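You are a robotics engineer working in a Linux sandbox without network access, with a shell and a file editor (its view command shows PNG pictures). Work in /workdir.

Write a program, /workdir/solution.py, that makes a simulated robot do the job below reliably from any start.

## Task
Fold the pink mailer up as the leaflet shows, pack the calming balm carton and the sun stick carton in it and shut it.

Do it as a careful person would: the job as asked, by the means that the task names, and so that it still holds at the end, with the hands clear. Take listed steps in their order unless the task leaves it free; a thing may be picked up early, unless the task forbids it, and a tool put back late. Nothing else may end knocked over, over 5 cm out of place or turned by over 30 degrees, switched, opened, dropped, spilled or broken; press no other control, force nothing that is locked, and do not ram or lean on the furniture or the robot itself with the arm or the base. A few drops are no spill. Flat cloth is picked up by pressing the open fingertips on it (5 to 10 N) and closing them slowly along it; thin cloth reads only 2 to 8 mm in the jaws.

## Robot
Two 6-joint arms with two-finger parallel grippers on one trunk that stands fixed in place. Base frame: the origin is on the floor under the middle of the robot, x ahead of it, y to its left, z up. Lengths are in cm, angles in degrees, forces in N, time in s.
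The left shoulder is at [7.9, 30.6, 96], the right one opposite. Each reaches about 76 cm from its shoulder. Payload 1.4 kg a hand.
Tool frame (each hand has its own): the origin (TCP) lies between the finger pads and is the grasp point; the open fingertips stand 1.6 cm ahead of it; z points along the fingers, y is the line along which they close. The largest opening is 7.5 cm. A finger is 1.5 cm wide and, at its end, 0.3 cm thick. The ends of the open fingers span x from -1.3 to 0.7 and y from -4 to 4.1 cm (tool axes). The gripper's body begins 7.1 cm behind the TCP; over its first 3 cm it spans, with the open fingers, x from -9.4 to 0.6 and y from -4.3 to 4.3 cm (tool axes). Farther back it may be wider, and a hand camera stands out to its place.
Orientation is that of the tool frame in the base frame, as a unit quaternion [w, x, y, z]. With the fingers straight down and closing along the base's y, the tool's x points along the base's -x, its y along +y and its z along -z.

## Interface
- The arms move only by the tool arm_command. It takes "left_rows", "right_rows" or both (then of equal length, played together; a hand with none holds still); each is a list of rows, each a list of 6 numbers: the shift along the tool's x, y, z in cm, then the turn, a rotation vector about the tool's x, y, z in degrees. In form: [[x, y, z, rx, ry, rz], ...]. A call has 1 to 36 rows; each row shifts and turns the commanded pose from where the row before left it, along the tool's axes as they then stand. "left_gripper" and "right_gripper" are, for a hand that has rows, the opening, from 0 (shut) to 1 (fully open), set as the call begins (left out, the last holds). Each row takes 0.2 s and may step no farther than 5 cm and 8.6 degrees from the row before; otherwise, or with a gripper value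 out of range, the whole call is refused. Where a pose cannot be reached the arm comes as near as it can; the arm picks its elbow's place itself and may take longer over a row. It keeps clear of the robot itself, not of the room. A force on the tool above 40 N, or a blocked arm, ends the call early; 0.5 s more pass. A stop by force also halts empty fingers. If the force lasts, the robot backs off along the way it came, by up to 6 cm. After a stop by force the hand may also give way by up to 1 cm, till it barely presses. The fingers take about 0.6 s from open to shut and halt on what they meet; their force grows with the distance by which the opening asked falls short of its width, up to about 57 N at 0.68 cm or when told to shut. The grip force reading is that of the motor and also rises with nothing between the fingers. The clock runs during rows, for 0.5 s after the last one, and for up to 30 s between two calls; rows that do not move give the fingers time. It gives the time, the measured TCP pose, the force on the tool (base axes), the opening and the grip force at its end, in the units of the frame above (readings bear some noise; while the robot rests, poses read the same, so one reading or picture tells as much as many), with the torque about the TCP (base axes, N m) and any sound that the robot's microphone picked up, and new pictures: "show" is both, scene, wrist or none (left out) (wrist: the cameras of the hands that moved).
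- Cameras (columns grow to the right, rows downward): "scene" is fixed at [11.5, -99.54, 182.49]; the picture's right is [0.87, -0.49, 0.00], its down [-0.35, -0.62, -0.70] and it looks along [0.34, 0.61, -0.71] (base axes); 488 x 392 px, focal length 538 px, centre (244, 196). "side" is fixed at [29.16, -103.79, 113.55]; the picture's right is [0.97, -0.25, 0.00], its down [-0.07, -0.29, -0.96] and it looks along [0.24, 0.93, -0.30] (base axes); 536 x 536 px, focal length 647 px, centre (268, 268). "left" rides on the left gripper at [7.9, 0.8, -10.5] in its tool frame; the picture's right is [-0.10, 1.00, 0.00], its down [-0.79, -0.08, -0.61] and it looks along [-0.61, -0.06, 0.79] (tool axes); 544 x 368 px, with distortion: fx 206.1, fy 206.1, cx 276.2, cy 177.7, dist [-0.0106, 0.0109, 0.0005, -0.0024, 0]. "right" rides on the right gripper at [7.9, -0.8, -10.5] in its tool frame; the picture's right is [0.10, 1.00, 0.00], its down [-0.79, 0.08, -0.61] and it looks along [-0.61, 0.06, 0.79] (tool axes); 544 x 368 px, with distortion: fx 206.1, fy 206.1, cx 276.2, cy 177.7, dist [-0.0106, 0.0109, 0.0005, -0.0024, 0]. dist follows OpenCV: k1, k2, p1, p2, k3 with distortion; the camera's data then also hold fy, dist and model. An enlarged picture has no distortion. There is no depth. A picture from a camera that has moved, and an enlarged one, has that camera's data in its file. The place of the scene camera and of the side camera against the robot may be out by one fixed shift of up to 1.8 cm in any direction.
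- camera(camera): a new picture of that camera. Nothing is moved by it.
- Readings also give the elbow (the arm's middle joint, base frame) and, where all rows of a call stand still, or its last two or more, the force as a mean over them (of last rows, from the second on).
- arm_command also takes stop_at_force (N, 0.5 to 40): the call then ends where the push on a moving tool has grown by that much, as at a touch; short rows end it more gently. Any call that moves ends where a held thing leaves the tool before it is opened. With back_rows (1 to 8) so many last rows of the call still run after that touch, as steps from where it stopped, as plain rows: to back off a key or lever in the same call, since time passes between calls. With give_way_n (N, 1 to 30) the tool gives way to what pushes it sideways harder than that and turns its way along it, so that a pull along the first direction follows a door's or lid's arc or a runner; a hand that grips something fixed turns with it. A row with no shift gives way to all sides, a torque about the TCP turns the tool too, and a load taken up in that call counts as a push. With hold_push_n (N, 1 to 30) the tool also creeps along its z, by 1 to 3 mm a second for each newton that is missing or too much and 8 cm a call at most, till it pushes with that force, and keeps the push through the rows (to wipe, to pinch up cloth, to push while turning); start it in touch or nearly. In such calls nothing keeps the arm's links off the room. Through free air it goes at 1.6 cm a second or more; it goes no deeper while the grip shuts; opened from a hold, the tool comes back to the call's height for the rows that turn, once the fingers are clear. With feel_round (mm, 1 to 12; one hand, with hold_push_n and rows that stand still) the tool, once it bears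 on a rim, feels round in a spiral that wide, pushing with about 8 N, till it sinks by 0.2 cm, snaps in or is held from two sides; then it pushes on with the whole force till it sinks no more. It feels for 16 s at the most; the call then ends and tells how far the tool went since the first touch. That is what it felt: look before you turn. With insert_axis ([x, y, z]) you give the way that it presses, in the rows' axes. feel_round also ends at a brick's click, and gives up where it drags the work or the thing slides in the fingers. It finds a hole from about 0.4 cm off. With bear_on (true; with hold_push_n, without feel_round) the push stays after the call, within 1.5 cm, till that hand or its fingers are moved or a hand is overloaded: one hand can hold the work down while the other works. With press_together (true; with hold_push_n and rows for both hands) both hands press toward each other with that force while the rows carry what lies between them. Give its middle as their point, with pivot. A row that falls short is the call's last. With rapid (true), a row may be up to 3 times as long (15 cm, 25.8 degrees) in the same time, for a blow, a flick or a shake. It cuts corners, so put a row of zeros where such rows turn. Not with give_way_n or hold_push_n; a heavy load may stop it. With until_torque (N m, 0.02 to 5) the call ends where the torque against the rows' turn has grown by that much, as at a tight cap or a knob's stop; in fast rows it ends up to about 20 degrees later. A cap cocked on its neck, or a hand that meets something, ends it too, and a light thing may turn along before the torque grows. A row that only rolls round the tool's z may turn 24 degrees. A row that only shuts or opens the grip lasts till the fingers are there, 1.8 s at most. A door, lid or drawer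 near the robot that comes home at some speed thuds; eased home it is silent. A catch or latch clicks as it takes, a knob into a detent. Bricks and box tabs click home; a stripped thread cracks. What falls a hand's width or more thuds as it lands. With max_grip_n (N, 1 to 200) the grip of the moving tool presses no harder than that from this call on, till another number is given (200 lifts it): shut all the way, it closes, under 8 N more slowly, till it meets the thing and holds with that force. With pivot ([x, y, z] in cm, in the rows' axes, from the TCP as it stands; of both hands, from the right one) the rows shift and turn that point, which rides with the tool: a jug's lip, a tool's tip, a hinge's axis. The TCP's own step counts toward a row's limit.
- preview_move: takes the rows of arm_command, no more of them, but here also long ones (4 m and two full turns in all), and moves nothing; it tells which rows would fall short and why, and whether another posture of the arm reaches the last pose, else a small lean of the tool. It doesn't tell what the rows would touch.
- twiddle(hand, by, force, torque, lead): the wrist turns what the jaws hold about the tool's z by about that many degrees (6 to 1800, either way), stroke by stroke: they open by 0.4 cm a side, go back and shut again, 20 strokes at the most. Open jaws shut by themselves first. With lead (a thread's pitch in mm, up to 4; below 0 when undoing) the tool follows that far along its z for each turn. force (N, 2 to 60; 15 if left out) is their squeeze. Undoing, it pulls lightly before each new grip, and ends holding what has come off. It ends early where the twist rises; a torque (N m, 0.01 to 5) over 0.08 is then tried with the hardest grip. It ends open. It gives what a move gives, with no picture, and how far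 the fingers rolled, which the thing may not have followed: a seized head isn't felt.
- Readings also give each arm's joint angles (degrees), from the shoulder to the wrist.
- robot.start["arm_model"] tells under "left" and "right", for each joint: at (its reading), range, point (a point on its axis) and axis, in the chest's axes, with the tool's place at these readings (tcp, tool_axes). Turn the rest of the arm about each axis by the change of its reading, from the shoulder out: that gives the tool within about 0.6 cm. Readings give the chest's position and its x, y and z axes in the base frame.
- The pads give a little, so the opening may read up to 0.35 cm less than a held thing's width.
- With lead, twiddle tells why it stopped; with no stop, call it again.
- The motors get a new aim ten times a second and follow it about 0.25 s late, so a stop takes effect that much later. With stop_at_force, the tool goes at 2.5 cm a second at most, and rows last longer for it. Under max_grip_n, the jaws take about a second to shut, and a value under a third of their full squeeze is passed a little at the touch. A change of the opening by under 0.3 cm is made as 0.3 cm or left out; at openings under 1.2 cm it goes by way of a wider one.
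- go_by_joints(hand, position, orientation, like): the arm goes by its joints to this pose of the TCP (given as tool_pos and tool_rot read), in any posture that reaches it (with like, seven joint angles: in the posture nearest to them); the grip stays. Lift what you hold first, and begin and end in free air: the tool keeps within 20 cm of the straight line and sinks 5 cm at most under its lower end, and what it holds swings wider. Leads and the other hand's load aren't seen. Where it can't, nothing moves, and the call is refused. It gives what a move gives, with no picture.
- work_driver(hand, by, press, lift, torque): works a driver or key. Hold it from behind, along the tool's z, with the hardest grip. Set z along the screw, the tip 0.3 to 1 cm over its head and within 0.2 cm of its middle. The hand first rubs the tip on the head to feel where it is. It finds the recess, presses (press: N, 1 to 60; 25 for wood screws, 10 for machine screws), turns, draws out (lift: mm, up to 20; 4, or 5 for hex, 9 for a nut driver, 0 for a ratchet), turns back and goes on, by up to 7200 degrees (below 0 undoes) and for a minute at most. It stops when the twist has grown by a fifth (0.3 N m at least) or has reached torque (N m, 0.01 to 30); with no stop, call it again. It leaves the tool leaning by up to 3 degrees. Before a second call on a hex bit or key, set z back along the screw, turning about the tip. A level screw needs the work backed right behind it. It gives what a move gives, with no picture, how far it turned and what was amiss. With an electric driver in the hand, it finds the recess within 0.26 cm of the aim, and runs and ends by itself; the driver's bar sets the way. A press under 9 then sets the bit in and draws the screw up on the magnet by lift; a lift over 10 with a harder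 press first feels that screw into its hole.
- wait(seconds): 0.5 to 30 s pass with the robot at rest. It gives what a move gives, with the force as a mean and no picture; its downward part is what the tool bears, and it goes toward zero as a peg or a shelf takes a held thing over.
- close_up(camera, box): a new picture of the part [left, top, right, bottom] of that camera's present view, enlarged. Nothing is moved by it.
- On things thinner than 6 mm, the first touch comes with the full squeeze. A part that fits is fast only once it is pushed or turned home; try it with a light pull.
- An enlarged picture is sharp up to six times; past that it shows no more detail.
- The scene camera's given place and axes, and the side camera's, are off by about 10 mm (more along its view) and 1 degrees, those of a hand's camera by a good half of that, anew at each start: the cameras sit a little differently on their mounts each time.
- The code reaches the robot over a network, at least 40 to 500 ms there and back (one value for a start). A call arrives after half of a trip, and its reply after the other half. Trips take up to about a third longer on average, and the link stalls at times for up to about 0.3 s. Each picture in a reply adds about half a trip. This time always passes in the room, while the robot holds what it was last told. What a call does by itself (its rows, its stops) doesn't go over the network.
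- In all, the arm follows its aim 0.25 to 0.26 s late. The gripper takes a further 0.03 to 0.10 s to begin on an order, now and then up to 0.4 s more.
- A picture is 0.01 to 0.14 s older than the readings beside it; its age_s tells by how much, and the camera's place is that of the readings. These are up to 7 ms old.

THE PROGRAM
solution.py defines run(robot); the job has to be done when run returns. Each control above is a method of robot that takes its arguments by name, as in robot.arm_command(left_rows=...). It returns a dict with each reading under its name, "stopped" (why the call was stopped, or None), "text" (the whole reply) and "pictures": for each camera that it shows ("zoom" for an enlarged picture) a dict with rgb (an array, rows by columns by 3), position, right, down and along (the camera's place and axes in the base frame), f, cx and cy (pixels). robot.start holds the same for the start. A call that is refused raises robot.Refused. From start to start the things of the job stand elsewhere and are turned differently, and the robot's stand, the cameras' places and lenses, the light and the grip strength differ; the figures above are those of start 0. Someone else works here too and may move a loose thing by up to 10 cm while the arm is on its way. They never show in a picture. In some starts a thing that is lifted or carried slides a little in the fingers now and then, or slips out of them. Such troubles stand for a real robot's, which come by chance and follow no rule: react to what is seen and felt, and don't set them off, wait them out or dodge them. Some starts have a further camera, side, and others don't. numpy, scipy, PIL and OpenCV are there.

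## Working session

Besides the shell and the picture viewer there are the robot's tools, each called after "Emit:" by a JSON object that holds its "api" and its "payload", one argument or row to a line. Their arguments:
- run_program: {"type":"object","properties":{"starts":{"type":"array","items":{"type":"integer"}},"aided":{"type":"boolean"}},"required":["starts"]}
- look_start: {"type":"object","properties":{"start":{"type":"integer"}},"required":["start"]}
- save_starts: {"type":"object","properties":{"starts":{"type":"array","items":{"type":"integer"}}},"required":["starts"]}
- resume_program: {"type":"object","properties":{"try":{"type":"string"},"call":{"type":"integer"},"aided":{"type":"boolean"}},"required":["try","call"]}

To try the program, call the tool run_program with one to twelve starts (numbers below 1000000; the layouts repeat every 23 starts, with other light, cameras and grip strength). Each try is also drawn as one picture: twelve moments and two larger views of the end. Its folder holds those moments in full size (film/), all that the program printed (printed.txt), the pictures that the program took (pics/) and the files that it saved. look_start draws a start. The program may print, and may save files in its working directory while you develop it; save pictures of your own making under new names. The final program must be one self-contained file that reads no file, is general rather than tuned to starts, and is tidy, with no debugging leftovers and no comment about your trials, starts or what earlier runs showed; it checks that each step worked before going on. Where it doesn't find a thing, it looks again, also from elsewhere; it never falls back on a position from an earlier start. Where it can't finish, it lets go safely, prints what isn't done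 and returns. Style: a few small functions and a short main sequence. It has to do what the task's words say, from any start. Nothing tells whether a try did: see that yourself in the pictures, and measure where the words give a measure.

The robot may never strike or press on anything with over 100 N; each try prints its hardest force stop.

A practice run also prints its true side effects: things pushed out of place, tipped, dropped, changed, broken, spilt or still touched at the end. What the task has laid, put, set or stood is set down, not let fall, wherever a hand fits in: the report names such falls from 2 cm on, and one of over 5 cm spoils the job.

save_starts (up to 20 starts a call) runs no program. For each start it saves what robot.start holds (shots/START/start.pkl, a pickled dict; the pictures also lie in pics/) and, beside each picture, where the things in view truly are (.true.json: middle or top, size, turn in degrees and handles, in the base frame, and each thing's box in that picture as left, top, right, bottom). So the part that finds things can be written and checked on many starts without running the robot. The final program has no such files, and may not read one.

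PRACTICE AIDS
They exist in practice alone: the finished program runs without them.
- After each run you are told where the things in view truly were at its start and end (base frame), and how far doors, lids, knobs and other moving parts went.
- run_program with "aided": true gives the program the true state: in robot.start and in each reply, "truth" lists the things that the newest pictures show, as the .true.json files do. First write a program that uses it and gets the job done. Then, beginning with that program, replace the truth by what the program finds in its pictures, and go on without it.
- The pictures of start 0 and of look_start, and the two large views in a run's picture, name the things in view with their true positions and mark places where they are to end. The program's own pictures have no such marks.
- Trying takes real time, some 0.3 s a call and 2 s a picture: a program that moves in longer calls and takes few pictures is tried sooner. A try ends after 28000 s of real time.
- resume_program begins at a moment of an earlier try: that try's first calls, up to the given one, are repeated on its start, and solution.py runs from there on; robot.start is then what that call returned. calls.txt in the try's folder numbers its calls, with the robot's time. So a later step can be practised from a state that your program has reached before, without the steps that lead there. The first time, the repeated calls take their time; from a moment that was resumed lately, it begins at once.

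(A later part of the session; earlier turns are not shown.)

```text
truly, parts that move: pink mailer left inner wall turns from 90 (shut) to 0 (open) degrees: 0 at the start, 0 to 111.5 on the way, 88 at the end; pink mailer right inner wall turns from 90 (shut) to 0 (open) degrees: 0 at the start, -0.1 to 115.3 on the way, 86 at the end; pink mailer left front ear turns from 90 (shut) to 0 (open) degrees: -0 at the start, -0 to 168.9 on the way, 89.5 at the end; pink mailer left wall top turns from 90 (shut) to 0 (open) degrees: 0 at the start, 0 to 99.5 on the way, 91.3 at the end; pink mailer right wall top turns from 90 (shut) to 0 (open) degrees: 0 at the start, -0.1 to 98 on the way, 93.4 at the end; pink mailer front wall turns from 90 (shut) to 0 (open) degrees: 0 at the start, 0 to 131.5 on the way, 89.4 at the end; pink mailer left outer wall turns from 90 (shut) to 0 (open) degrees: -0 at the start, -0 to 90.5 on the way, 89.6 at the end; pink mailer right outer wall turns from 90 (shut) to 0 (open) degrees: -0 at the start, -0 to 90.5 on the way, 89.6 at the end
pack@376:the sun stick carton is not in the hand
591  t=1026 lG=96 rG=101 lFE=90 rFE=90 lBE=90 rBE=90 lO=90 lW=91 lI=88 rO=90 rW=93 rI=86 
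The mailer is packed and shut.

start 78: the program ran to its end; ended at 1032 s after 639 calls; force stops 0; side effects: none; picture: runs/099_start78/film.png
truly, at the start (base frame, cm): pink mailer middle [45.9, 5.0, 74.1], turned -170.0 degrees; calming balm carton middle [26.7, 29.9, 74.9], turned -114.0 degrees; pink mailer inside top [46.0, 4.6, 74.3], turned -170.0 degrees; sun stick carton middle [32.4, -22.4, 74.9], turned -153.0 degrees; pink mailer right inner wall middle [27.3, 1.8, 74.1], turned to 0.0 degrees (shut 90.0, open 0.0); pink mailer right front ear middle [33.6, 11.7, 74.1], turned to -0.0 degrees (shut 90.0, open 0.0); pink mailer right wall top middle [30.7, 2.4, 74.1], turned to 0.0 degrees (shut 90.0, open 0.0); pink mailer right back ear middle [36.6, -5.4, 74.1], turned to 0.0 degrees (shut 90.0, open 0.0); pink mailer right outer wall middle [34.1, 3.0, 74.1], turned to -0.0 degrees (shut 90.0, open 0.0); pink mailer front wall middle [44.4, 13.7, 74.1], turned to 0.0 degrees (shut 90.0, open 0.0); pink mailer right lid wing middle [39.0, -13.9, 74.1], turned to 0.0 degrees (shut 90.0, open 0.0); pink mailer back wall middle [47.4, -3.7, 74.1], turned to -0.0 degrees (shut 90.0, open 0.0); pink mailer left front ear middle [55.3, 15.5, 74.1], turned to -0.0 degrees (shut 90.0, open 0.0); pink mailer lid middle [48.9, -12.2, 74.1], turned to -0.0 degrees (shut 90.0, open 0.0); pink mailer left outer wall middle [57.7, 7.1, 74.1], turned to -0.0 degrees (shut 90.0, open 0.0); pink mailer tuck flap middle [50.3, -20.3, 74.1], turned to -0.0 degrees (shut 90.0, open 0.0)
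truly, at the end (base frame, cm): pink mailer middle [40.3, -0.9, 74.1], turned -91.0 degrees; calming balm carton middle [40.5, 1.5, 75.2], turned -91.0 degrees; pink mailer inside top [40.7, -0.9, 74.3], turned -91.0 degrees; sun stick carton middle [40.5, -4.3, 75.2], turned -89.0 degrees; pink mailer right wall top middle [40.2, -9.5, 80.4], turned to 93.8 degrees (shut 90.0, open 0.0); pink mailer left wall top middle [40.4, 7.6, 80.5], turned to 89.8 degrees (shut 90.0, open 0.0); pink mailer right front ear middle [37.0, -9.4, 77.2], turned to 89.5 degrees (shut 90.0, open 0.0); pink mailer left front ear middle [37.2, 7.6, 77.2], turned to 89.5 degrees (shut 90.0, open 0.0); pink mailer right outer wall middle [40.2, -9.8, 77.3], turned to 89.6 degrees (shut 90.0, open 0.0); pink mailer left outer wall middle [40.4, 7.9, 77.3], turned to 89.6 degrees (shut 90.0, open 0.0); pink mailer right inner wall middle [40.2, -9.1, 77.3], turned to 85.5 degrees (shut 90.0, open 0.0); pink mailer right lid wing middle [40.3, -8.5, 77.9], turned to 93.6 degrees (shut 90.0, open 0.0); pink mailer left inner wall middle [40.4, 7.2, 77.4], turned to 89.5 degrees (shut 90.0, open 0.0); pink mailer left lid wing middle [40.5, 6.5, 77.9], turned to 95.8 degrees (shut 90.0, open 0.0); pink mailer right back ear middle [43.3, -9.5, 77.1], turned to 89.5 degrees (shut 90.0, open 0.0); pink mailer left back ear middle [43.4, 7.5, 77.1], turned to 89.5 degrees (shut 90.0, open 0.0)
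truly, parts that move: pink mailer right inner wall turns from 90 (shut) to 0 (open) degrees: 0 at the start, 0 to 110.3 on the way, 85.5 at the end; pink mailer right front ear turns from 90 (shut) to 0 (open) degrees: -0 at the start, -0 to 166.5 on the way, 89.5 at the end; pink mailer right wall top turns from 90 (shut) to 0 (open) degrees: 0 at the start, 0 to 97.9 on the way, 93.8 at the end; pink mailer right back ear turns from 90 (shut) to 0 (open) degrees: 0 at the start, -78.6 to 168.2 on the way, 89.5 at the end; pink mailer right outer wall turns from 90 (shut) to 0 (open) degrees: -0 at the start, -0 to 90.5 on the way, 89.6 at the end; pink mailer front wall turns from 90 (shut) to 0 (open) degrees: 0 at the start, 0 to 130.3 on the way, 89.4 at the end; pink mailer right lid wing turns from 90 (shut) to 0 (open) degrees: 0 at the start, 0 to 172 on the way, 93.6 at the end; pink mailer back wall turns from 90 (shut) to 0 (open) degrees: -0 at the start, -0 to 161.1 on the way, 90.9 at the end
639  t=1031 lG=96 rG=94 lFE=90 rFE=90 lBE=90 rBE=90 lO=90 lW=90 lI=90 rO=90 rW=94 rI=86 
The mailer is packed and shut.
```

```bash
cd /workdir && ls dev && wc -l dev/*.py && cat dev/steps.py
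```

```text
a2.py
a3.py
a4.py
a5.py
a6.py
arm.py
arm_old.py
b.py
b.sh
base0.py
base1.py
dbg.py
dbg_old.py
doc.py
e1.py
e10.py
e11.py
e12.py
e13.py
e14.py
e15.py
e16.py
e17.py
e18.py
e19.py
e2.py
e20.py
e21.py
e22.py
e23.py
e24.py
e3.py
e4.py
e5.py
e6.py
e7.py
e8.py
e9.py
ed.py
fb.py
g1.py
g10.py
g11.py
g12.py
g13.py
g14.py
g2.py
g3.py
g4.py
g5.py
g6.py
g7.py
g8.py
g9.py
gb.py
geo.py
head.py
lg.py
lv.py
mont.py
ops.py
ops_old.py
ops_proto.py
pv.py
rl.sh
steps.py
steps_089.py
t.py
t2.py
t3.py
t4.py
t5.py
t6.py
vis.py
vis_old.py
vt.py
x0.py
x1.py
x2.py
x3.py
x4.py
    32 dev/a2.py
    22 dev/a3.py
    22 dev/a4.py
    15 dev/a5.py
    12 dev/a6.py
   234 dev/arm.py
   135 dev/arm_old.py
    11 dev/b.py
    80 dev/base0.py
    99 dev/base1.py
   102 dev/dbg.py
    60 dev/dbg_old.py
     7 dev/doc.py
    15 dev/e1.py
    16 dev/e10.py
    21 dev/e11.py
    22 dev/e12.py
    22 dev/e13.py
    18 dev/e14.py
     9 dev/e15.py
     6 dev/e16.py
     4 dev/e17.py
    15 dev/e18.py
    10 dev/e19.py
    17 dev/e2.py
     5 dev/e20.py
     5 dev/e21.py
     5 dev/e22.py
    15 dev/e23.py
     9 dev/e24.py
    18 dev/e3.py
    27 dev/e4.py
    26 dev/e5.py
    29 dev/e6.py
    36 dev/e7.py
    15 dev/e8.py
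     7 dev/e9.py
     5 dev/ed.py
    42 dev/fb.py
     9 dev/g1.py
    18 dev/g10.py
     6 dev/g11.py
     8 dev/g12.py
    12 dev/g13.py
    15 dev/g14.py
    19 dev/g2.py
    19 dev/g3.py
    22 dev/g4.py
    17 dev/g5.py
     8 dev/g6.py
    24 dev/g7.py
    28 dev/g8.py
     4 dev/g9.py
    41 dev/gb.py
    72 dev/geo.py
    52 dev/head.py
    11 dev/lg.py
    10 dev/lv.py
    12 dev/mont.py
   111 dev/ops.py
   160 dev/ops_old.py
   111 dev/ops_proto.py
    18 dev/pv.py
   764 dev/steps.py
   745 dev/steps_089.py
    13 dev/t.py
    14 dev/t2.py
    16 dev/t3.py
     7 dev/t4.py
     6 dev/t5.py
     7 dev/t6.py
   297 dev/vis.py
   216 dev/vis_old.py
    11 dev/vt.py
     1 dev/x0.py
    32 dev/x1.py
    17 dev/x2.py
     4 dev/x3.py
    14 dev/x4.py
  4221 total


# ---------------------------------------------------------------- finding things
STATIONS = ((27, 31), (40, 36), (15, 34))               # places to look from, in the room


def go_home(hands, station=STATIONS[0]):
    hands[0].cell.move({hand: [hand.above(3 * (hand.read()[0][2] < TABLE + 17)), hand.pose(*station, 19, frame=ROOM)]
                        for hand in hands}, grip=OPEN)
    for hand in hands:                                  # a move that was cut short leaves the aim astray
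        (p, R), (q, S) = hand.aim, hand.read()
        if norm(q - p) > 1.2 or norm(vr(R.T @ S)) > 4:
            print('   astray', hand.name, q - p, vr(R.T @ S))  #D
            hand.aim = q, S


def calibrate(cell):
    errors = []
    for station in STATIONS[::-1]:
        go_home(cell.hands, station)
        errors.append([hand.mount_error() for hand in cell.hands])
    for hand, error in zip(cell.hands, np.median(errors, 0)):
        hand.mount = error
    print(A(errors).reshape(3, 6))  #D


def find_mailer(cell):
    """Looks for the mailer near where it last was, and then all over the table."""
    areas = [(Mailer([45, 0, TABLE], np.eye(3), cell.mailer.angles if cell.mailer else ()), 22, np.arange(0, 360, 8))]
    if cell.mailer:
        areas.insert(0, (cell.mailer, 12, np.arange(-32, 33, 8)))
    for area, station in itertools.product(areas, STATIONS):
        go_home(cell.hands, station)
        (seen, found), hand = max(((search(hand.view(), *area), hand) for hand in cell.hands),
                                  key=lambda pair: pair[0][1])
        if found > .6:
            hand.adopt(seen)
            return hand.other.look()
    raise Trouble('the mailer is not to be seen')


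def spot_carton(hand, name):
    """Roughly where a carton lies."""
    cell = hand.cell
    for station in STATIONS:
        go_home(cell.hands, station)
        for look in (hand.view, hand.other.view, lambda: View(cell.robot.camera(camera='scene')['pictures']['scene'])):
            carton, miss = find_carton(look(), name)
            if miss < 2 and 15 < carton.origin[0] < 85 and abs(carton.origin[1]) < 65:
                return carton
    raise Trouble(f'the {name} carton is not to be seen')


# ---------------------------------------------------------------- handling the cartons
GRASP = .7                                              # height of the fingertips when they hold a carton


def best_grasp(hand, carton, pitches, leans):
    """Frame, lean and pitch of the least slanted grasp across the carton that the arm reaches well."""
    def cost(grasp):
        frame, lean, pitch = grasp
        slack = min(hand.slack(*hand.pose(0, 0, z, lean, pitch, frame=frame)) for z in (GRASP, 7))
        turn = norm(vr(hand.aim[1].T @ frame.axes @ DOWN))
        return abs(pitch - pitches[0]) / 40 + abs(lean) / 8 + 3 * max(2 - slack, 0) + turn / 200
    frames = [Mailer(carton.origin, carton.axes @ Rz(a)) for a in (0, 180)]
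    return min(itertools.product(frames, leans, pitches), key=cost)


def pick_up(hand, name, pitches, leans=(0,)):
    """Takes a carton by its long sides, looking again till it has lain still; gives the pitch of the hand."""
    carton = spot_carton(hand, name)
    for height in (11, 6, 6, 6, 6):
        frame, lean, pitch = best_grasp(hand, carton, pitches, leans)
        over = hand.pose(0, -height * sin(pitch), height, lean, pitch, frame=frame)
        if norm(vr(hand.aim[1].T @ over[1])) > 130:     # the shorter way round may pass the wrist's end stop
            go_home([hand])
        hand.move(over)
        view = hand.view()
        last, (carton, miss) = carton, find_carton(view, name)
        saw_carton(hand, name, view, carton, miss, lean, pitch)  #D
        if miss > 2:
            raise Trouble(f'the {name} carton is not where it was')
        turned = abs(wrap(heading(carton.axes) - heading(last.axes), 180))
        if height < 7 and miss < .4 and norm(carton.origin - last.origin) < 1.5 and turned < 8:
            break
    frame = Mailer(carton.origin, frame.axes @ Rz(wrap(heading(carton.axes) - heading(frame.axes), 180)))
    at = [hand.pose(0, -.4 * sin(pitch), z, lean, pitch, frame=frame) for z in (3.5, GRASP)]
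    hand.move(*at, step=1.5, stop_at_force=14)
    hand.move(at[1], grip=0, max_grip_n=8)
    hand.move(at[0], step=1.5)
    check_held(hand, name)
    return pitch


def check_held(hand, name):
    if abs(hand.width() - CARTONS[name][0]) > .6:
        raise Trouble(f'the {name} carton is not in the hand')


def park(hand, name):
    """Lays a carton aside, lengthwise to the robot, so that the blank has room."""
    pitch = pick_up(hand, name, (0, 10, 20, 30, 40, -10, -20, -30), (0, 8, -8, 16, -16))

    def at(ahead, z):
        return hand.pose(47, ahead, z, 0, pitch, frame=ROOM)
    ahead = max((44, 46, 42, 39, 36), key=lambda ahead: min(3, *(hand.slack(*at(ahead, z)) for z in (0, 8))))
    hand.move(at(ahead, 3), step=2)
    hand.move(at(ahead, GRASP + .1), step=1)
    check_held(hand, name)
    hand.move(hand.aim, hand.aim, grip=OPEN, max_grip_n=200)
    hand.move(hand.above(3))
    go_home([hand])


# ---------------------------------------------------------------- placing the blank
def stroke(cell, shift, turn):
    """Shifts and turns the flat blank with a fingertip of each hand on it."""
    middle = cell.mailer.origin + cell.mailer.axes @ [0, 3, 0]
    more = 1.08 + 3 / np.hypot(norm(shift), 10.5 * np.radians(turn))     # the soft arms lag by 3 cm

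    def at(hand, pitch, t, z, press=0):
        frame = Mailer(middle + t * more * shift, Rz(-90 + (t - .5) * more * turn))
        return hand.pose(10.5, 0, z, 22, pitch, push=(0, 0, -press), frame=frame)
    pitches = {hand: max((0, 8, -8, 16, -16, 24, 32, 40), key=lambda pitch: min(
        2, *(hand.slack(*at(hand, pitch, t, z)) for t in (0, 1) for z in (0, 8)))) for hand in cell.hands}

    def go(*places, **options):
        cell.move({hand: [at(hand, pitch, *place) for place in places] for hand, pitch in pitches.items()}, **options)
    go((0, 8), grip=0)
    for hand in cell.hands:
        hand.look()
    if norm(cell.mailer.origin + cell.mailer.axes @ [0, 3, 0] - middle) > 2.5:
        return
    go((0, 1), (0, .4, 7), *[(t, .4, 7) for t in (.25, .5, .75, 1)], (1, .8), (1, 8), step=1.5, turn=4)
    cell.mailer = Mailer(middle + shift + Rz(turn) @ (cell.mailer.origin - middle), Rz(turn) @ cell.mailer.axes)
    cell.right.look()


def lay_sideways(cell):
    """Brings the blank before the robot with the lid to one side, clear of the leaflet while it turns."""
    for strokes in range(9):
        mailer = cell.mailer
        middle, turn = mailer.origin + mailer.axes @ [0, 3, 0], wrap(-heading(mailer.axes), 180)
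        shift = A([40, 0, TABLE]) - Rz(turn) @ mailer.axes @ [0, 2, 0] - middle
        if max(norm(shift) / 1.5, abs(turn) / 3) < 1 + strokes / 12:
            return
        stroke(cell, shift * 11 / max(norm(shift), 11), np.clip(turn, -33, 33) * (middle[0] < 48))
    raise Trouble('the blank does not come along')


# ---------------------------------------------------------------- front and back wall
# The blank lies sideways here, so each hand has one of the two walls on its own side.
def front_and_lid_hands(cell):
    return cell.hands if cell.mailer.axes[1, 1] < 0 else cell.hands[::-1]


def pin(hand, x, y, lean, force):
    """Presses the blank onto the table with shut fingers."""
    z = .3 + .3 * sin(lean)
    hand.move(hand.pose(x, y, z + 7, lean), grip=0)
    hand.look()
    hand.move(hand.pose(x, y, z + 2, lean), hand.pose(x, y, z + .2, lean), step=1.5)
    hand.press(lambda push: hand.pose(x, y, z, lean, push=push), force)


def peel(hand, name, crease, edge, y):
    """Raises a flat flap a little: the pad of one open finger presses on its edge and draws it up."""
    finger = (.05, -3.75, 1.85)

    def at(x, z, push=(0, 0, 0)):
        return hand.pose(x, y, z, 9, point=finger, push=push)
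    for push in (12, 12, 13, 13, 14, 14):
        if hand.cell.mailer.angles[name] > 14:
            return
        hand.move(at(edge + 1, 7), at(edge + .8, 3), grip=OPEN)
        hand.look()
        hand.move(at(edge + .8, .5), at(edge + .8, -.1, (0, 0, -3)), at(edge, -.1, (-2, 0, -3)),
                  at(edge, -.1, (-push - 1, 0, -2)), step=.6)
        lead = 1.5
        for a in range(0, 51, 10):
            z = (edge - crease) * sin(a)
            hand.move(at(crease + (edge - crease) * cos(a), z + lead, (-push * cos(a), 0, -push * sin(a))), step=1)
            x, _, height = hand.where(finger)
            if VERB[0] > 2: peek(hand, 'peel%d' % a, finger, 'lead %.1f' % lead)  #D
            if np.hypot(x - crease, height) < edge - crease - 1.6:
                break
            lead = np.clip(lead + .7 * (z - height), 0, 5)
        hand.move(at(edge, z + 1.5), step=2)
        hand.cell.bend({name: a / 2})
        see_flap(hand, name, edge)
    raise Trouble(f'the {name} flap does not come up')


def see_flap(hand, name, edge):
    """The angle of a flap, seen slantwise from outside."""
    hand.move(hand.pose(edge + 6, -1, 10, 30), grip=0)
    return hand.gauge({name: (0, 105)})[name]


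def slide_under(hand, edge, y):
    hand.move(hand.pose(edge + 2, y, 1.5, 55))
    hand.move(hand.pose(edge + 1, y, .5, 55), hand.pose(edge - 1.2, y, .6, 55, push=(-1.5, 0, 0)), step=1.2)


def behind(angle, radius, gap):
    """The place just behind a flap that stands at this angle, from its crease."""
    return A([radius * cos(angle) + gap * sin(angle), 0, HALF + radius * sin(angle) - gap * cos(angle)])


def overbend(hand, angles, radius, limit, seconds):
    """Lays a wall over, far past upright, for it springs back by half."""
    def place(angle):
        push = np.interp(angle, (20, 90, 135, 150), (1, 3.5, 5, 12))
        return ([5.65, -2.5, 0] + behind(angle, radius, .3), (np.interp(angle, (90, 150), (55, 38)), 8, 0),
                TIP, (-push * sin(angle), 0, push * cos(angle)), 0)
    passed = hand.trace([place(angle) for angle in angles], limit, tries=3)
    hand.cell.robot.wait(seconds=seconds)
    peek(hand, 'over', TIP, passed)  #D
    back = [place(angle) for angle in range(angles[max(passed - 1, 0)], 55, -10)]
    hand.move(*[hand.pose(*at, *facing) for at, facing, *_ in back], hand.pose(17, -2.5, 5, 55, 8), step=1.2)


def crease_front(cell):
    hand, helper = front_and_lid_hands(cell)
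    pin(helper, 2.5, -2.5, 38, 28)
    peel(hand, 'front', 5.65, 11.85, -2.7)
    slide_under(hand, 11.85, -2.5)
    overbend(hand, (20, 40, 60, 80, 100, 118, 133), 4.7, 14, 1)
    cell.bend({'front': 72})
    angle = see_flap(hand, 'front', 11.85)
    cell.move({helper: [helper.above(1), helper.pose(8, -2, 12, 30)], hand: [hand.aim, hand.pose(17, -1, 13, 45)]})
    if angle < 55:
        raise Trouble('the front wall does not stay up')


def raise_tuck(cell):
    """Bends the tuck flap up, so that a finger gets under it and the lid."""
    helper, hand = front_and_lid_hands(cell)
    cell.move({hand: [hand.pose(31, -1, 10, 9)], helper: [helper.pose(-8, -1, 13, 42)]})
    pin(helper, -16.3, -1, 42, 28)
    peel(hand, 'tuck', 22.91, 28.55, -1)
    helper.move(helper.above(1), helper.pose(-14, -1, 12, 42), helper.pose(1, 1.5, 13, 22))


def crease_back(cell):
    helper, hand = front_and_lid_hands(cell)
    pin(helper, 1.8, 1.5, 22, 22)
    if cell.mailer.angles['back'] < 45:
        slide_under(hand, 28.55, -1)
        hand.move(*[hand.pose(x, -2.5, z, 55, 8) for x, z in ((24, 1.4), (19.5, 2.2), (17, 6), (14, 7))], step=1.5)
    else:
        hand.move(hand.pose(27, -2.5, 9, 50, 8), hand.pose(20, -2.5, 5.6, 55, 8), grip=0)
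    hand.move(*[hand.pose(x, -2.5, z, 55, 8, push=(-2, 0, 1.5)) for x, z in ((11, 5.6), (9, 4.4))], step=1.5)
    overbend(hand, (68, 84, 100, 112, 123, 133, 143, 150, 156, 160), 5.45, 31, 12)
    cell.move({helper: [helper.above(1), helper.pose(2.5, 1, 10, 22), helper.pose(16, -7, 16, 15)],
               hand: [hand.aim, hand.pose(24, -4, 6, 50), hand.pose(30, -8, 16, 15)]}, step=2)
    cell.bend({'back': 85, 'lid': -25, 'left back ear': -30, 'right back ear': -30})
    angles = helper.gauge({'back': (0, 105), 'lid': (-50, 20), 'tuck': (-10, 50),
                           'left back ear': (-60, 10), 'right back ear': (-60, 10)})
    allnow(cell)  #D
    if angles['back'] < 86:
        raise Trouble('the back wall does not stay up')


# ---------------------------------------------------------------- holding the box by its front wall
BENCH = A([41., 0, TABLE])                              # where the box stands, its front to the robot
BESIDE = (19, -5, 12, 30, 12)                           # where a hand has a good view of its side
TCP = (0, 0, 0)


def on_front_wall(hand, mailer, x, lean, up=0, out=0, press=0):
    return hand.pose(x, -5.65 - out, 4.3 + up, lean, 0, 90, TCP, (0, 0, -press), mailer)


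def check_card(hand):
    if not .1 < hand.width() < .7:
        print('   width', hand.width())  #D
        raise Trouble('the card is not in the hand')
< truncated lines 441-597 >
...step=1, max_grip_n=200)
        hand.move(*[hand.aim] * 5, grip=0, max_grip_n=squeeze)
        hand.move(astride(hand, 3.4, -rock / 3), astride(hand, 3.2), step=1, turn=2)
        pk(hand, 'pinched')  #D
        if hand.width() < 1.1 and ease_pinch(hand):
            return
    raise Trouble('the side wall does not close up')


def ease_pinch(hand):
    """Grips anew, just firmly enough to keep the tabs over their slots; tells whether the wall is still closed up."""
    for _ in range(4):
        hand.move(*[astride(hand, 2.1)] * 2, step=.5, grip=2.2, max_grip_n=200)
        hand.move(*[hand.aim] * 10, grip=.98)
        pk(hand, 'eased')  #D
        if hand.squeeze() < 12 and hand.width() < 1.06:
            break
    return hand.width() < 1.06


def press_side(hand, force):
    """Bears on the doubled wall with the crossbar and rolls that inward, which drives the tabs home.
    Going on with open fingers seats them, or else breaks the top crease in for the next try."""
    def bearing(push, rock=0, inward=0):
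        return astride(hand, 6.7, rock, -4, 48, CROSSBAR, A(push) - [inward, 0, 0])
    push = hand.press(bearing, force)
    pk(hand, 'pressed %.0f' % push)  #D
    for rock in (-4, -7):
        if not hand.cell.clicks:
            hand.move(bearing((0, 0, -push), rock), turn=2)
            pk(hand, 'rocked')  #D
    rock, force = (-4, 24) if hand.cell.clicks else (-8, 32)
    hand.move(*[bearing((0, 0, -.85 * push), rock)] * 3, grip=4.2, turn=3)
    pk(hand, 'opened')  #D
    hand.press(lambda push: bearing(push, rock, 3), force, .85 * push)
    pk(hand, 'seated')  #D


def latch_side(hand):
    """Locks the tabs. They get home only when the ears lie low, that is, with the front and back wall upright."""
    cell = hand.cell
    hand.move(astride(hand, 3.2, y=-1, pitch=28), astride(hand, 3.2), grip=3, step=1)
    for force in (27, 30, 31, 31):
        pinch_side(hand)
        if cell.mailer.angles[hand.other.name + ' top'] < 80 and not cell.clicks:
            right_back_wall(hand.other)
        with contextlib.suppress(Trouble):
            press_side(hand, force)
        hand.move(astride(hand, 2.8), grip=3.2, step=1, turn=3)
        if cell.clicks:
            break
    hand.move(astride(hand, 5, y=0, pitch=40), astride(hand, 10, y=-4, pitch=30), hand.pose(12, -6, 18, 0, 28), grip=3)


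def side_wall(hand, outer, top, inner):
    return {hand.name + ' outer': outer, hand.name + ' top': top, hand.name + ' inner': inner}


def close_side(hand):
    cell = hand.cell
    upright = dict.fromkeys(('front', 'back', hand.name + ' front ear', hand.name + ' back ear'), 90)
    locked, sprung = {**upright, **side_wall(hand, 90, 90, 90)}, side_wall(hand, 52, 40, 68)
    hold(hand.other)
    if cell.mailer.angles[hand.name + ' inner'] < 30:
        fold_ears(hand)
    raise_side(hand)
    cell.bend(sprung)
    cell.clicks = 0
    roll_side(hand)
    latch_side(hand)
    let_go(hand.other)
    if not cell.clicks or hand.choose(locked, sprung) is sprung:
        raise Trouble('the side wall is not locked')
    go_home([hand])


# ---------------------------------------------------------------- packing
def put_in(hand, name):
    """Sets a carton down in the hand's own half of the box."""
    cell = hand.cell
    pitch = pick_up(hand, name, (25, 20, 30, 15))
    place = A([5 - CARTONS[name][0] / 2, 0, 0])

    def at(z, offset=0):
        return hand.pose(*(place - offset + [0, -.4 * sin(pitch), z]), 0, pitch)
    hand.move(at(3, A([-19, 2, 0])), at(9.5, A([-15, 2, 0])), at(9.5), step=2)
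    check_held(hand, name)
    view = hand.view()
    carton, miss = find_carton(view, name, TABLE + hand.where()[2] - GRASP)
    saw_carton(hand, name, view, carton, miss, 0, pitch)  #D
    offset = np.zeros(3)
    if miss < .5:                                       # it may have slid along the fingers
        offset[1] = .6 * ((carton.origin - cell.mailer.origin) @ cell.mailer.axes[:, 1] - hand.where()[1] - .4 * sin(pitch))
    print('   in hand', offset, miss, hand.width())  #D
    hand.look('lid', view=view)
    hand.move(at(9.5, offset), at(GRASP + .4, offset), step=1, stop_at_force=14)
    peek(hand, 'set')  #D
    check_held(hand, name)
    hand.move(hand.aim, hand.aim, grip=hand.width() + 1.1, max_grip_n=200)
    hand.move(at(11, offset), step=2)


def is_packed(hand, name):
    hand.move(hand.pose(3, -1, 12, 0, 22), grip=OPEN)
    view = hand.view()
    hand.look('lid', view=view)
    go_home([hand])
    pixels, mailer = carton_pixels(view, name), hand.cell.mailer
    if pixels is None:
        return False
    x, y, _ = (view.on_level(pixels.mean(0), TABLE + 2.2) - mailer.origin) @ mailer.axes
    print('   packed at', A([x, y]), len(pixels))  #D
    return abs(x) < 7.5 and abs(y) < 5.5


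def pack(hand, name):
    if not is_packed(hand, name):
        put_in(hand, name)
        if not is_packed(hand, name):
            raise Trouble(f'the {name} carton is not in the mailer')


# ---------------------------------------------------------------- wings, tuck flap and lid
def see_lid(hand):
    """The angles of the lid and the tuck flap, seen from the side."""
    hand.move(hand.pose(20, -1, 17, 40, 10), grip=0)
    angles = hand.gauge({'lid': (-50, 50), 'tuck': (0, 100)})
    return angles['lid'], angles['tuck']


def see_wings(hand):
    """The angles of the wings, seen from the front."""
    hand.move(hand.pose(16, -8, 22, 0, 25), hand.pose(0, -5, 20, 0, 28), grip=0)
    angles = hand.gauge({'lid': (-50, 30), 'left wing': (-9, 120), 'right wing': (-9, 120)})
    go_home([hand])
    return angles


def crease_tuck(hand):
    """Pinches the tuck flap by its corner and bends it over, leaving it spring enough to hold the lid."""
    def at(lid, tuck, away=0):
        place, into = outside('tuck', 5.7 + .75 * away, 26 + .65 * away, {'back': 90, 'lid': lid, 'tuck': tuck})
        return hand.pose(*(place + .6 * into), 49, np.clip(lid + tuck, 0, 84), -90, TCP)
    hold(hand.other)
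    lid, tuck = see_lid(hand)
    hand.move(hand.pose(20, 4, 24, 49, 0, -60), *[at(lid, tuck, away) for away in (7, 3, 0)], grip=OPEN)
    hand.move(hand.aim, grip=0, max_grip_n=20)
    check_card(hand)
    hand.move(*[at(-29, angle) for angle in (*np.linspace(tuck, 113, 8), 113, 100, 85, 70)],
              at(-15, 60), at(0, 55), at(18, 52), at(18, 52), at(0, 55), turn=5)
    hand.move(hand.aim, hand.aim, grip=OPEN, max_grip_n=200)
    hand.move(at(0, 55, 7), hand.pose(20, 0, 22, 49, 10, -60))
    if see_lid(hand)[1] < 40:
        raise Trouble('the tuck flap does not stay bent')
    go_home([hand])
    let_go(hand.other)


def start_wing(hand):
    """Pinches a wing and turns it about its crease, which leaves the lid where it is."""
    lid, wing = see_lid(hand)[0], hand.cell.mailer.angles[hand.name + ' wing']

    def at(angle, away=0, lid=0):
        mailer = hand.cell.mailer
        crease = mailer.origin + mailer.axes @ [7.72 * hand.side, 5.65 - 7 * sin(lid), 0]
        return hand.pose(3.5 + away, 0, 13.3 + away / 2, 58, 0, 90, TCP,
                         frame=Mailer(crease, mailer.axes @ Rz(-angle * hand.side)))
    hand.move(at(wing, 8, lid), at(wing, 4, lid), at(wing, 0, lid), at(wing), grip=OPEN)
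    hand.move(hand.aim, grip=0, max_grip_n=20)
    peek(hand, 'pinched', TCP, hand.width())  #D
    check_card(hand)
    hand.move(*[at(angle) for angle in (*np.linspace(wing, 82, 6), 82, 65, 50)], turn=5)
    hand.move(hand.aim, hand.aim, grip=4, max_grip_n=200)
    hand.move(at(50, 4), at(45, 8))
    hand.cell.bend({hand.name + ' wing': 38})


def fold_wing(hand):
    """Swings a wing in with one open finger and pinches it flat on the lid, for it springs back by half."""
    def place(x, y, z, push=(0, 0, 0), grip=OPEN):
        y -= 6 * sin(hand.cell.mailer.angles['lid'])
        return A([x, y, z]), (58, 0, -82), (.05, -grip / 2, 1.85), push, grip

    def pose(*at):
        at, facing, point, *_ = place(*at)
        return hand.pose(*at, *facing, point)
    see_lid(hand)
    hand.move(hand.pose(20, 4, 17, 55, 5, -60), pose(17, 5, 13.5), pose(13.5, 4.8, 12), grip=OPEN)
    hand.look('lid', hand.name + ' wing')
    gauged(hand, ('lid', hand.name + ' wing'))  #D
    hand.trace([place(11.4, 3.2, 11.9, (-.5, -1, 0)), place(10.4, 1.7, 11.9, (-1.5, -2, 0)),
                place(9.2, 1.2, 12.1, (-2.5, -1, 0)), place(7.8, 1.3, 12.5, (-2.5, 0, 0)),
                place(6.4, 2.1, 12.8, (-2.5, 1, 0)), place(5.3, 3, 12.8, (-2, 2, 0), 5),
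                place(4.6, 4, 12.8, (-1, 1, 0), 3)], 16)
    hand.move(*[hand.aim] * 8, grip=0, max_grip_n=25)
    peek(hand, 'flat', TIP, hand.width())  #D
    hand.cell.bend({hand.name + ' wing': 95 if hand.width() > .5 else 20})
    hand.move(*[pose(x, y, 12.8, (0, 0, 0), 5) for x, y in ((5.3, 3), (6.4, 2.4), (8, 2.2), (10, 2.3), (14, 2.5))],
              pose(18, 2, 15), hand.pose(20, 0, 17, 50, 10, -45), step=1, grip=5, max_grip_n=200)


def fold_wings(cell):
    for _ in range(5):
        angles = see_wings(cell.right)
        hand = min(cell.hands, key=lambda hand: angles[hand.name + ' wing'])
        if angles[hand.name + ' wing'] > 84:
            return
        hold(hand.other)
        if angles[hand.name + ' wing'] < 28:
            start_wing(hand)
        fold_wing(hand)
        go_home([hand])
        let_go(hand.other)
    raise Trouble('the wings do not stay in')


def see_top(hand):
    """The angle of the lid when it is down, seen from the side."""
    hand.move(hand.pose(14, -2, 15, 30, 8), hand.pose(15, -1, 8, 45, 10), grip=0)
    return hand.gauge({'lid': (42, 90), 'tuck': (42, 90)})['lid']


def steer_tuck(hand):
    """Brings the lid down with one finger on it and one on the tuck flap, which so enters behind the front wall."""
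    def cup(lid, tuck, force):
        place, into = outside('tuck', 0, 22.91 + radius, {'back': 90, 'lid': lid, 'tuck': tuck})
        grip = min(2 * radius * cos(tuck / 2) + .5 * sin(tuck / 2) + .3, OPEN)
        return place + .35 * into, (28, max(lid + tuck / 2 - 90, 10), 90), (.05, grip / 2, 1.85), force * into, grip

    def on_lid(lid, pitch, grip):
        place, into = outside('lid', 0, 22.91 - radius, {'back': 90, 'lid': lid})
        return place + .35 * into, (28, pitch, 90), (.05, -grip / 2, 1.85), 3 * into, grip
    (lid, tuck), radius = see_lid(hand), 4.5
    at, facing, point, *_ = cup(lid, tuck, 0)
    hand.move(hand.pose(16, 1, 25, 35, 12, 60), hand.pose(*(at + 3.2 * UP), *facing, point), grip=OPEN)
    hand.look('lid', 'tuck')
    for leg in (((lid, tuck, 0), (lid + 8, 62, 1), (20, 70, 1.5), (32, 76, 1.5)), ((39, 85, 2), (45, 96, 2.5))):
        way = [cup(*k) for k in leg]
        hand.trace(way, 16)
        lid, tuck, _ = leg[-1]
        hand.cell.bend({'lid': lid, 'tuck': tuck})
        if hand.gauge({'lid': (lid - 30, lid + 12), 'tuck': (tuck - 39, tuck + 12)})['tuck'] < tuck - 18:
            raise Trouble('the finger is not on the tuck flap')
        crease = outside('tuck', 0, 22.91, hand.cell.mailer.angles)[0]
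        radius = np.clip(norm((hand.where(way[-1][2]) - crease)[1:]), 2.5, 4.4)
        print('   radius', radius)  #D
    leg = [(lid, tuck) for lid, tuck in ((49, 109), (53, 118), (58, 121), (63, 120), (68, 116), (73, 111), (78, 105))
           if 10.96 * cos(lid) > radius - .5]           # till the finger is down on the front wall
    way = [cup(lid, tuck, 3) for lid, tuck in leg]
    hand.trace(way + [on_lid(lid, pitch, way[-1][-1]) for lid, pitch in ((leg[-1][0] + 5, 22), (86, 4))], 16)
    hand.move(hand.above(2), step=1)
    peek(hand, 'off')  #D
    hand.move(hand.above(8), hand.pose(14, -2, 17, 30, 8), grip=OPEN)


def shut_lid(cell):
    hand, backstop = cell.right, cell.left
    see_lid(backstop)
    way = [backstop.pose(17, 7, 8, 55), *[backstop.pose(x, 7.8, 2.5, 52, -3) for x in (13, 0)]]
    backstop.move(*way, backstop.pose(0, 6.1, 2.5, 52, -6), step=1.5)
    steer_tuck(hand)
    backstop.move(backstop.pose(0, 9, 2.5, 52, -3), backstop.pose(13, 8.5, 2.5, 52, -3), way[0], step=2)
    go_home([backstop])
    cell.bend({'lid': 90, 'tuck': 90})
    if see_top(hand) > 62:
        hand.move(hand.pose(12, -3, 15, 20, 10), hand.pose(0, -2.5, 14, 0, 10))
        hand.move(hand.pose(0, -3.5, 7.5, 0, 10), step=1.5)
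        hand.press(lambda push: hand.pose(0, -3.5, 6.7, 0, 10, push=push), 8)
        hand.move(hand.above(7), step=1.5)
    lid = see_top(hand)
    go_home([hand])
    allnow(cell)  #D
    if lid < 82:
        raise Trouble('the lid does not stay shut')


# ---------------------------------------------------------------- the job
def withdraw(cell):
    """Sets down a carton that is still held, lets go and takes the hands away."""
    for hand in cell.hands:
        with contextlib.suppress(Trouble, cell.robot.Refused):
            if 3 < hand.width() < 4.8 and hand.squeeze() > 4:
                hand.move(hand.above(GRASP - hand.where()[2]), step=1, stop_at_force=8)
    for hand in sorted(cell.hands, key=lambda hand: hand.force()[2]):
        with contextlib.suppress(Trouble, cell.robot.Refused):
            hand.move(hand.above(0), grip=max(hand.width(), 5.5), max_grip_n=200)
            hand.move(hand.above(7), step=2)
        with contextlib.suppress(Trouble, cell.robot.Refused):
            go_home([hand])


def attempt(cell, step, *arguments):
    """Does a step, and anew if it goes wrong; tells whether it has worked."""
    if checkpoint(cell, step): return True  #D
    for tries in range(3):
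        try:
            if tries:
                with contextlib.suppress(Trouble):
                    find_mailer(cell)
            step(*arguments)
            return True
        except (Trouble, cell.robot.Refused) as trouble:
            print(f'{step.__name__}: {trouble}')
            failed(cell, step, trouble)  #D
            withdraw(cell)
    return False


def run(robot):
    cell = Cell(robot)
    left, right = cell.hands
    job = [('checking the cameras', calibrate, cell),
           ('finding the mailer', find_mailer, cell),
           ('laying the calming balm aside', park, left, 'calming balm'),
           ('laying the sun stick aside', park, right, 'sun stick'),
           ('placing the blank', lay_sideways, cell),
           ('folding the front wall', crease_front, cell),
           ('lifting the lid', raise_tuck, cell),
           ('folding the back wall', crease_back, cell),
           ('turning the mailer round', face_robot, cell),
           ('folding the right side', close_side, right),
           ('folding the left side', close_side, left),
           ('packing the calming balm', pack, left, 'calming balm'),
           ('packing the sun stick', pack, right, 'sun stick'),
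           ('folding the tuck flap', crease_tuck, right),
           ('folding the wings', fold_wings, cell),
           ('shutting the lid', shut_lid, cell)]
    while job and attempt(cell, *job[0][1:]):
        job.pop(0)
    print('Not done: ' + ', '.join(what for what, *_ in job) if job else 'The mailer is packed and shut.')
```

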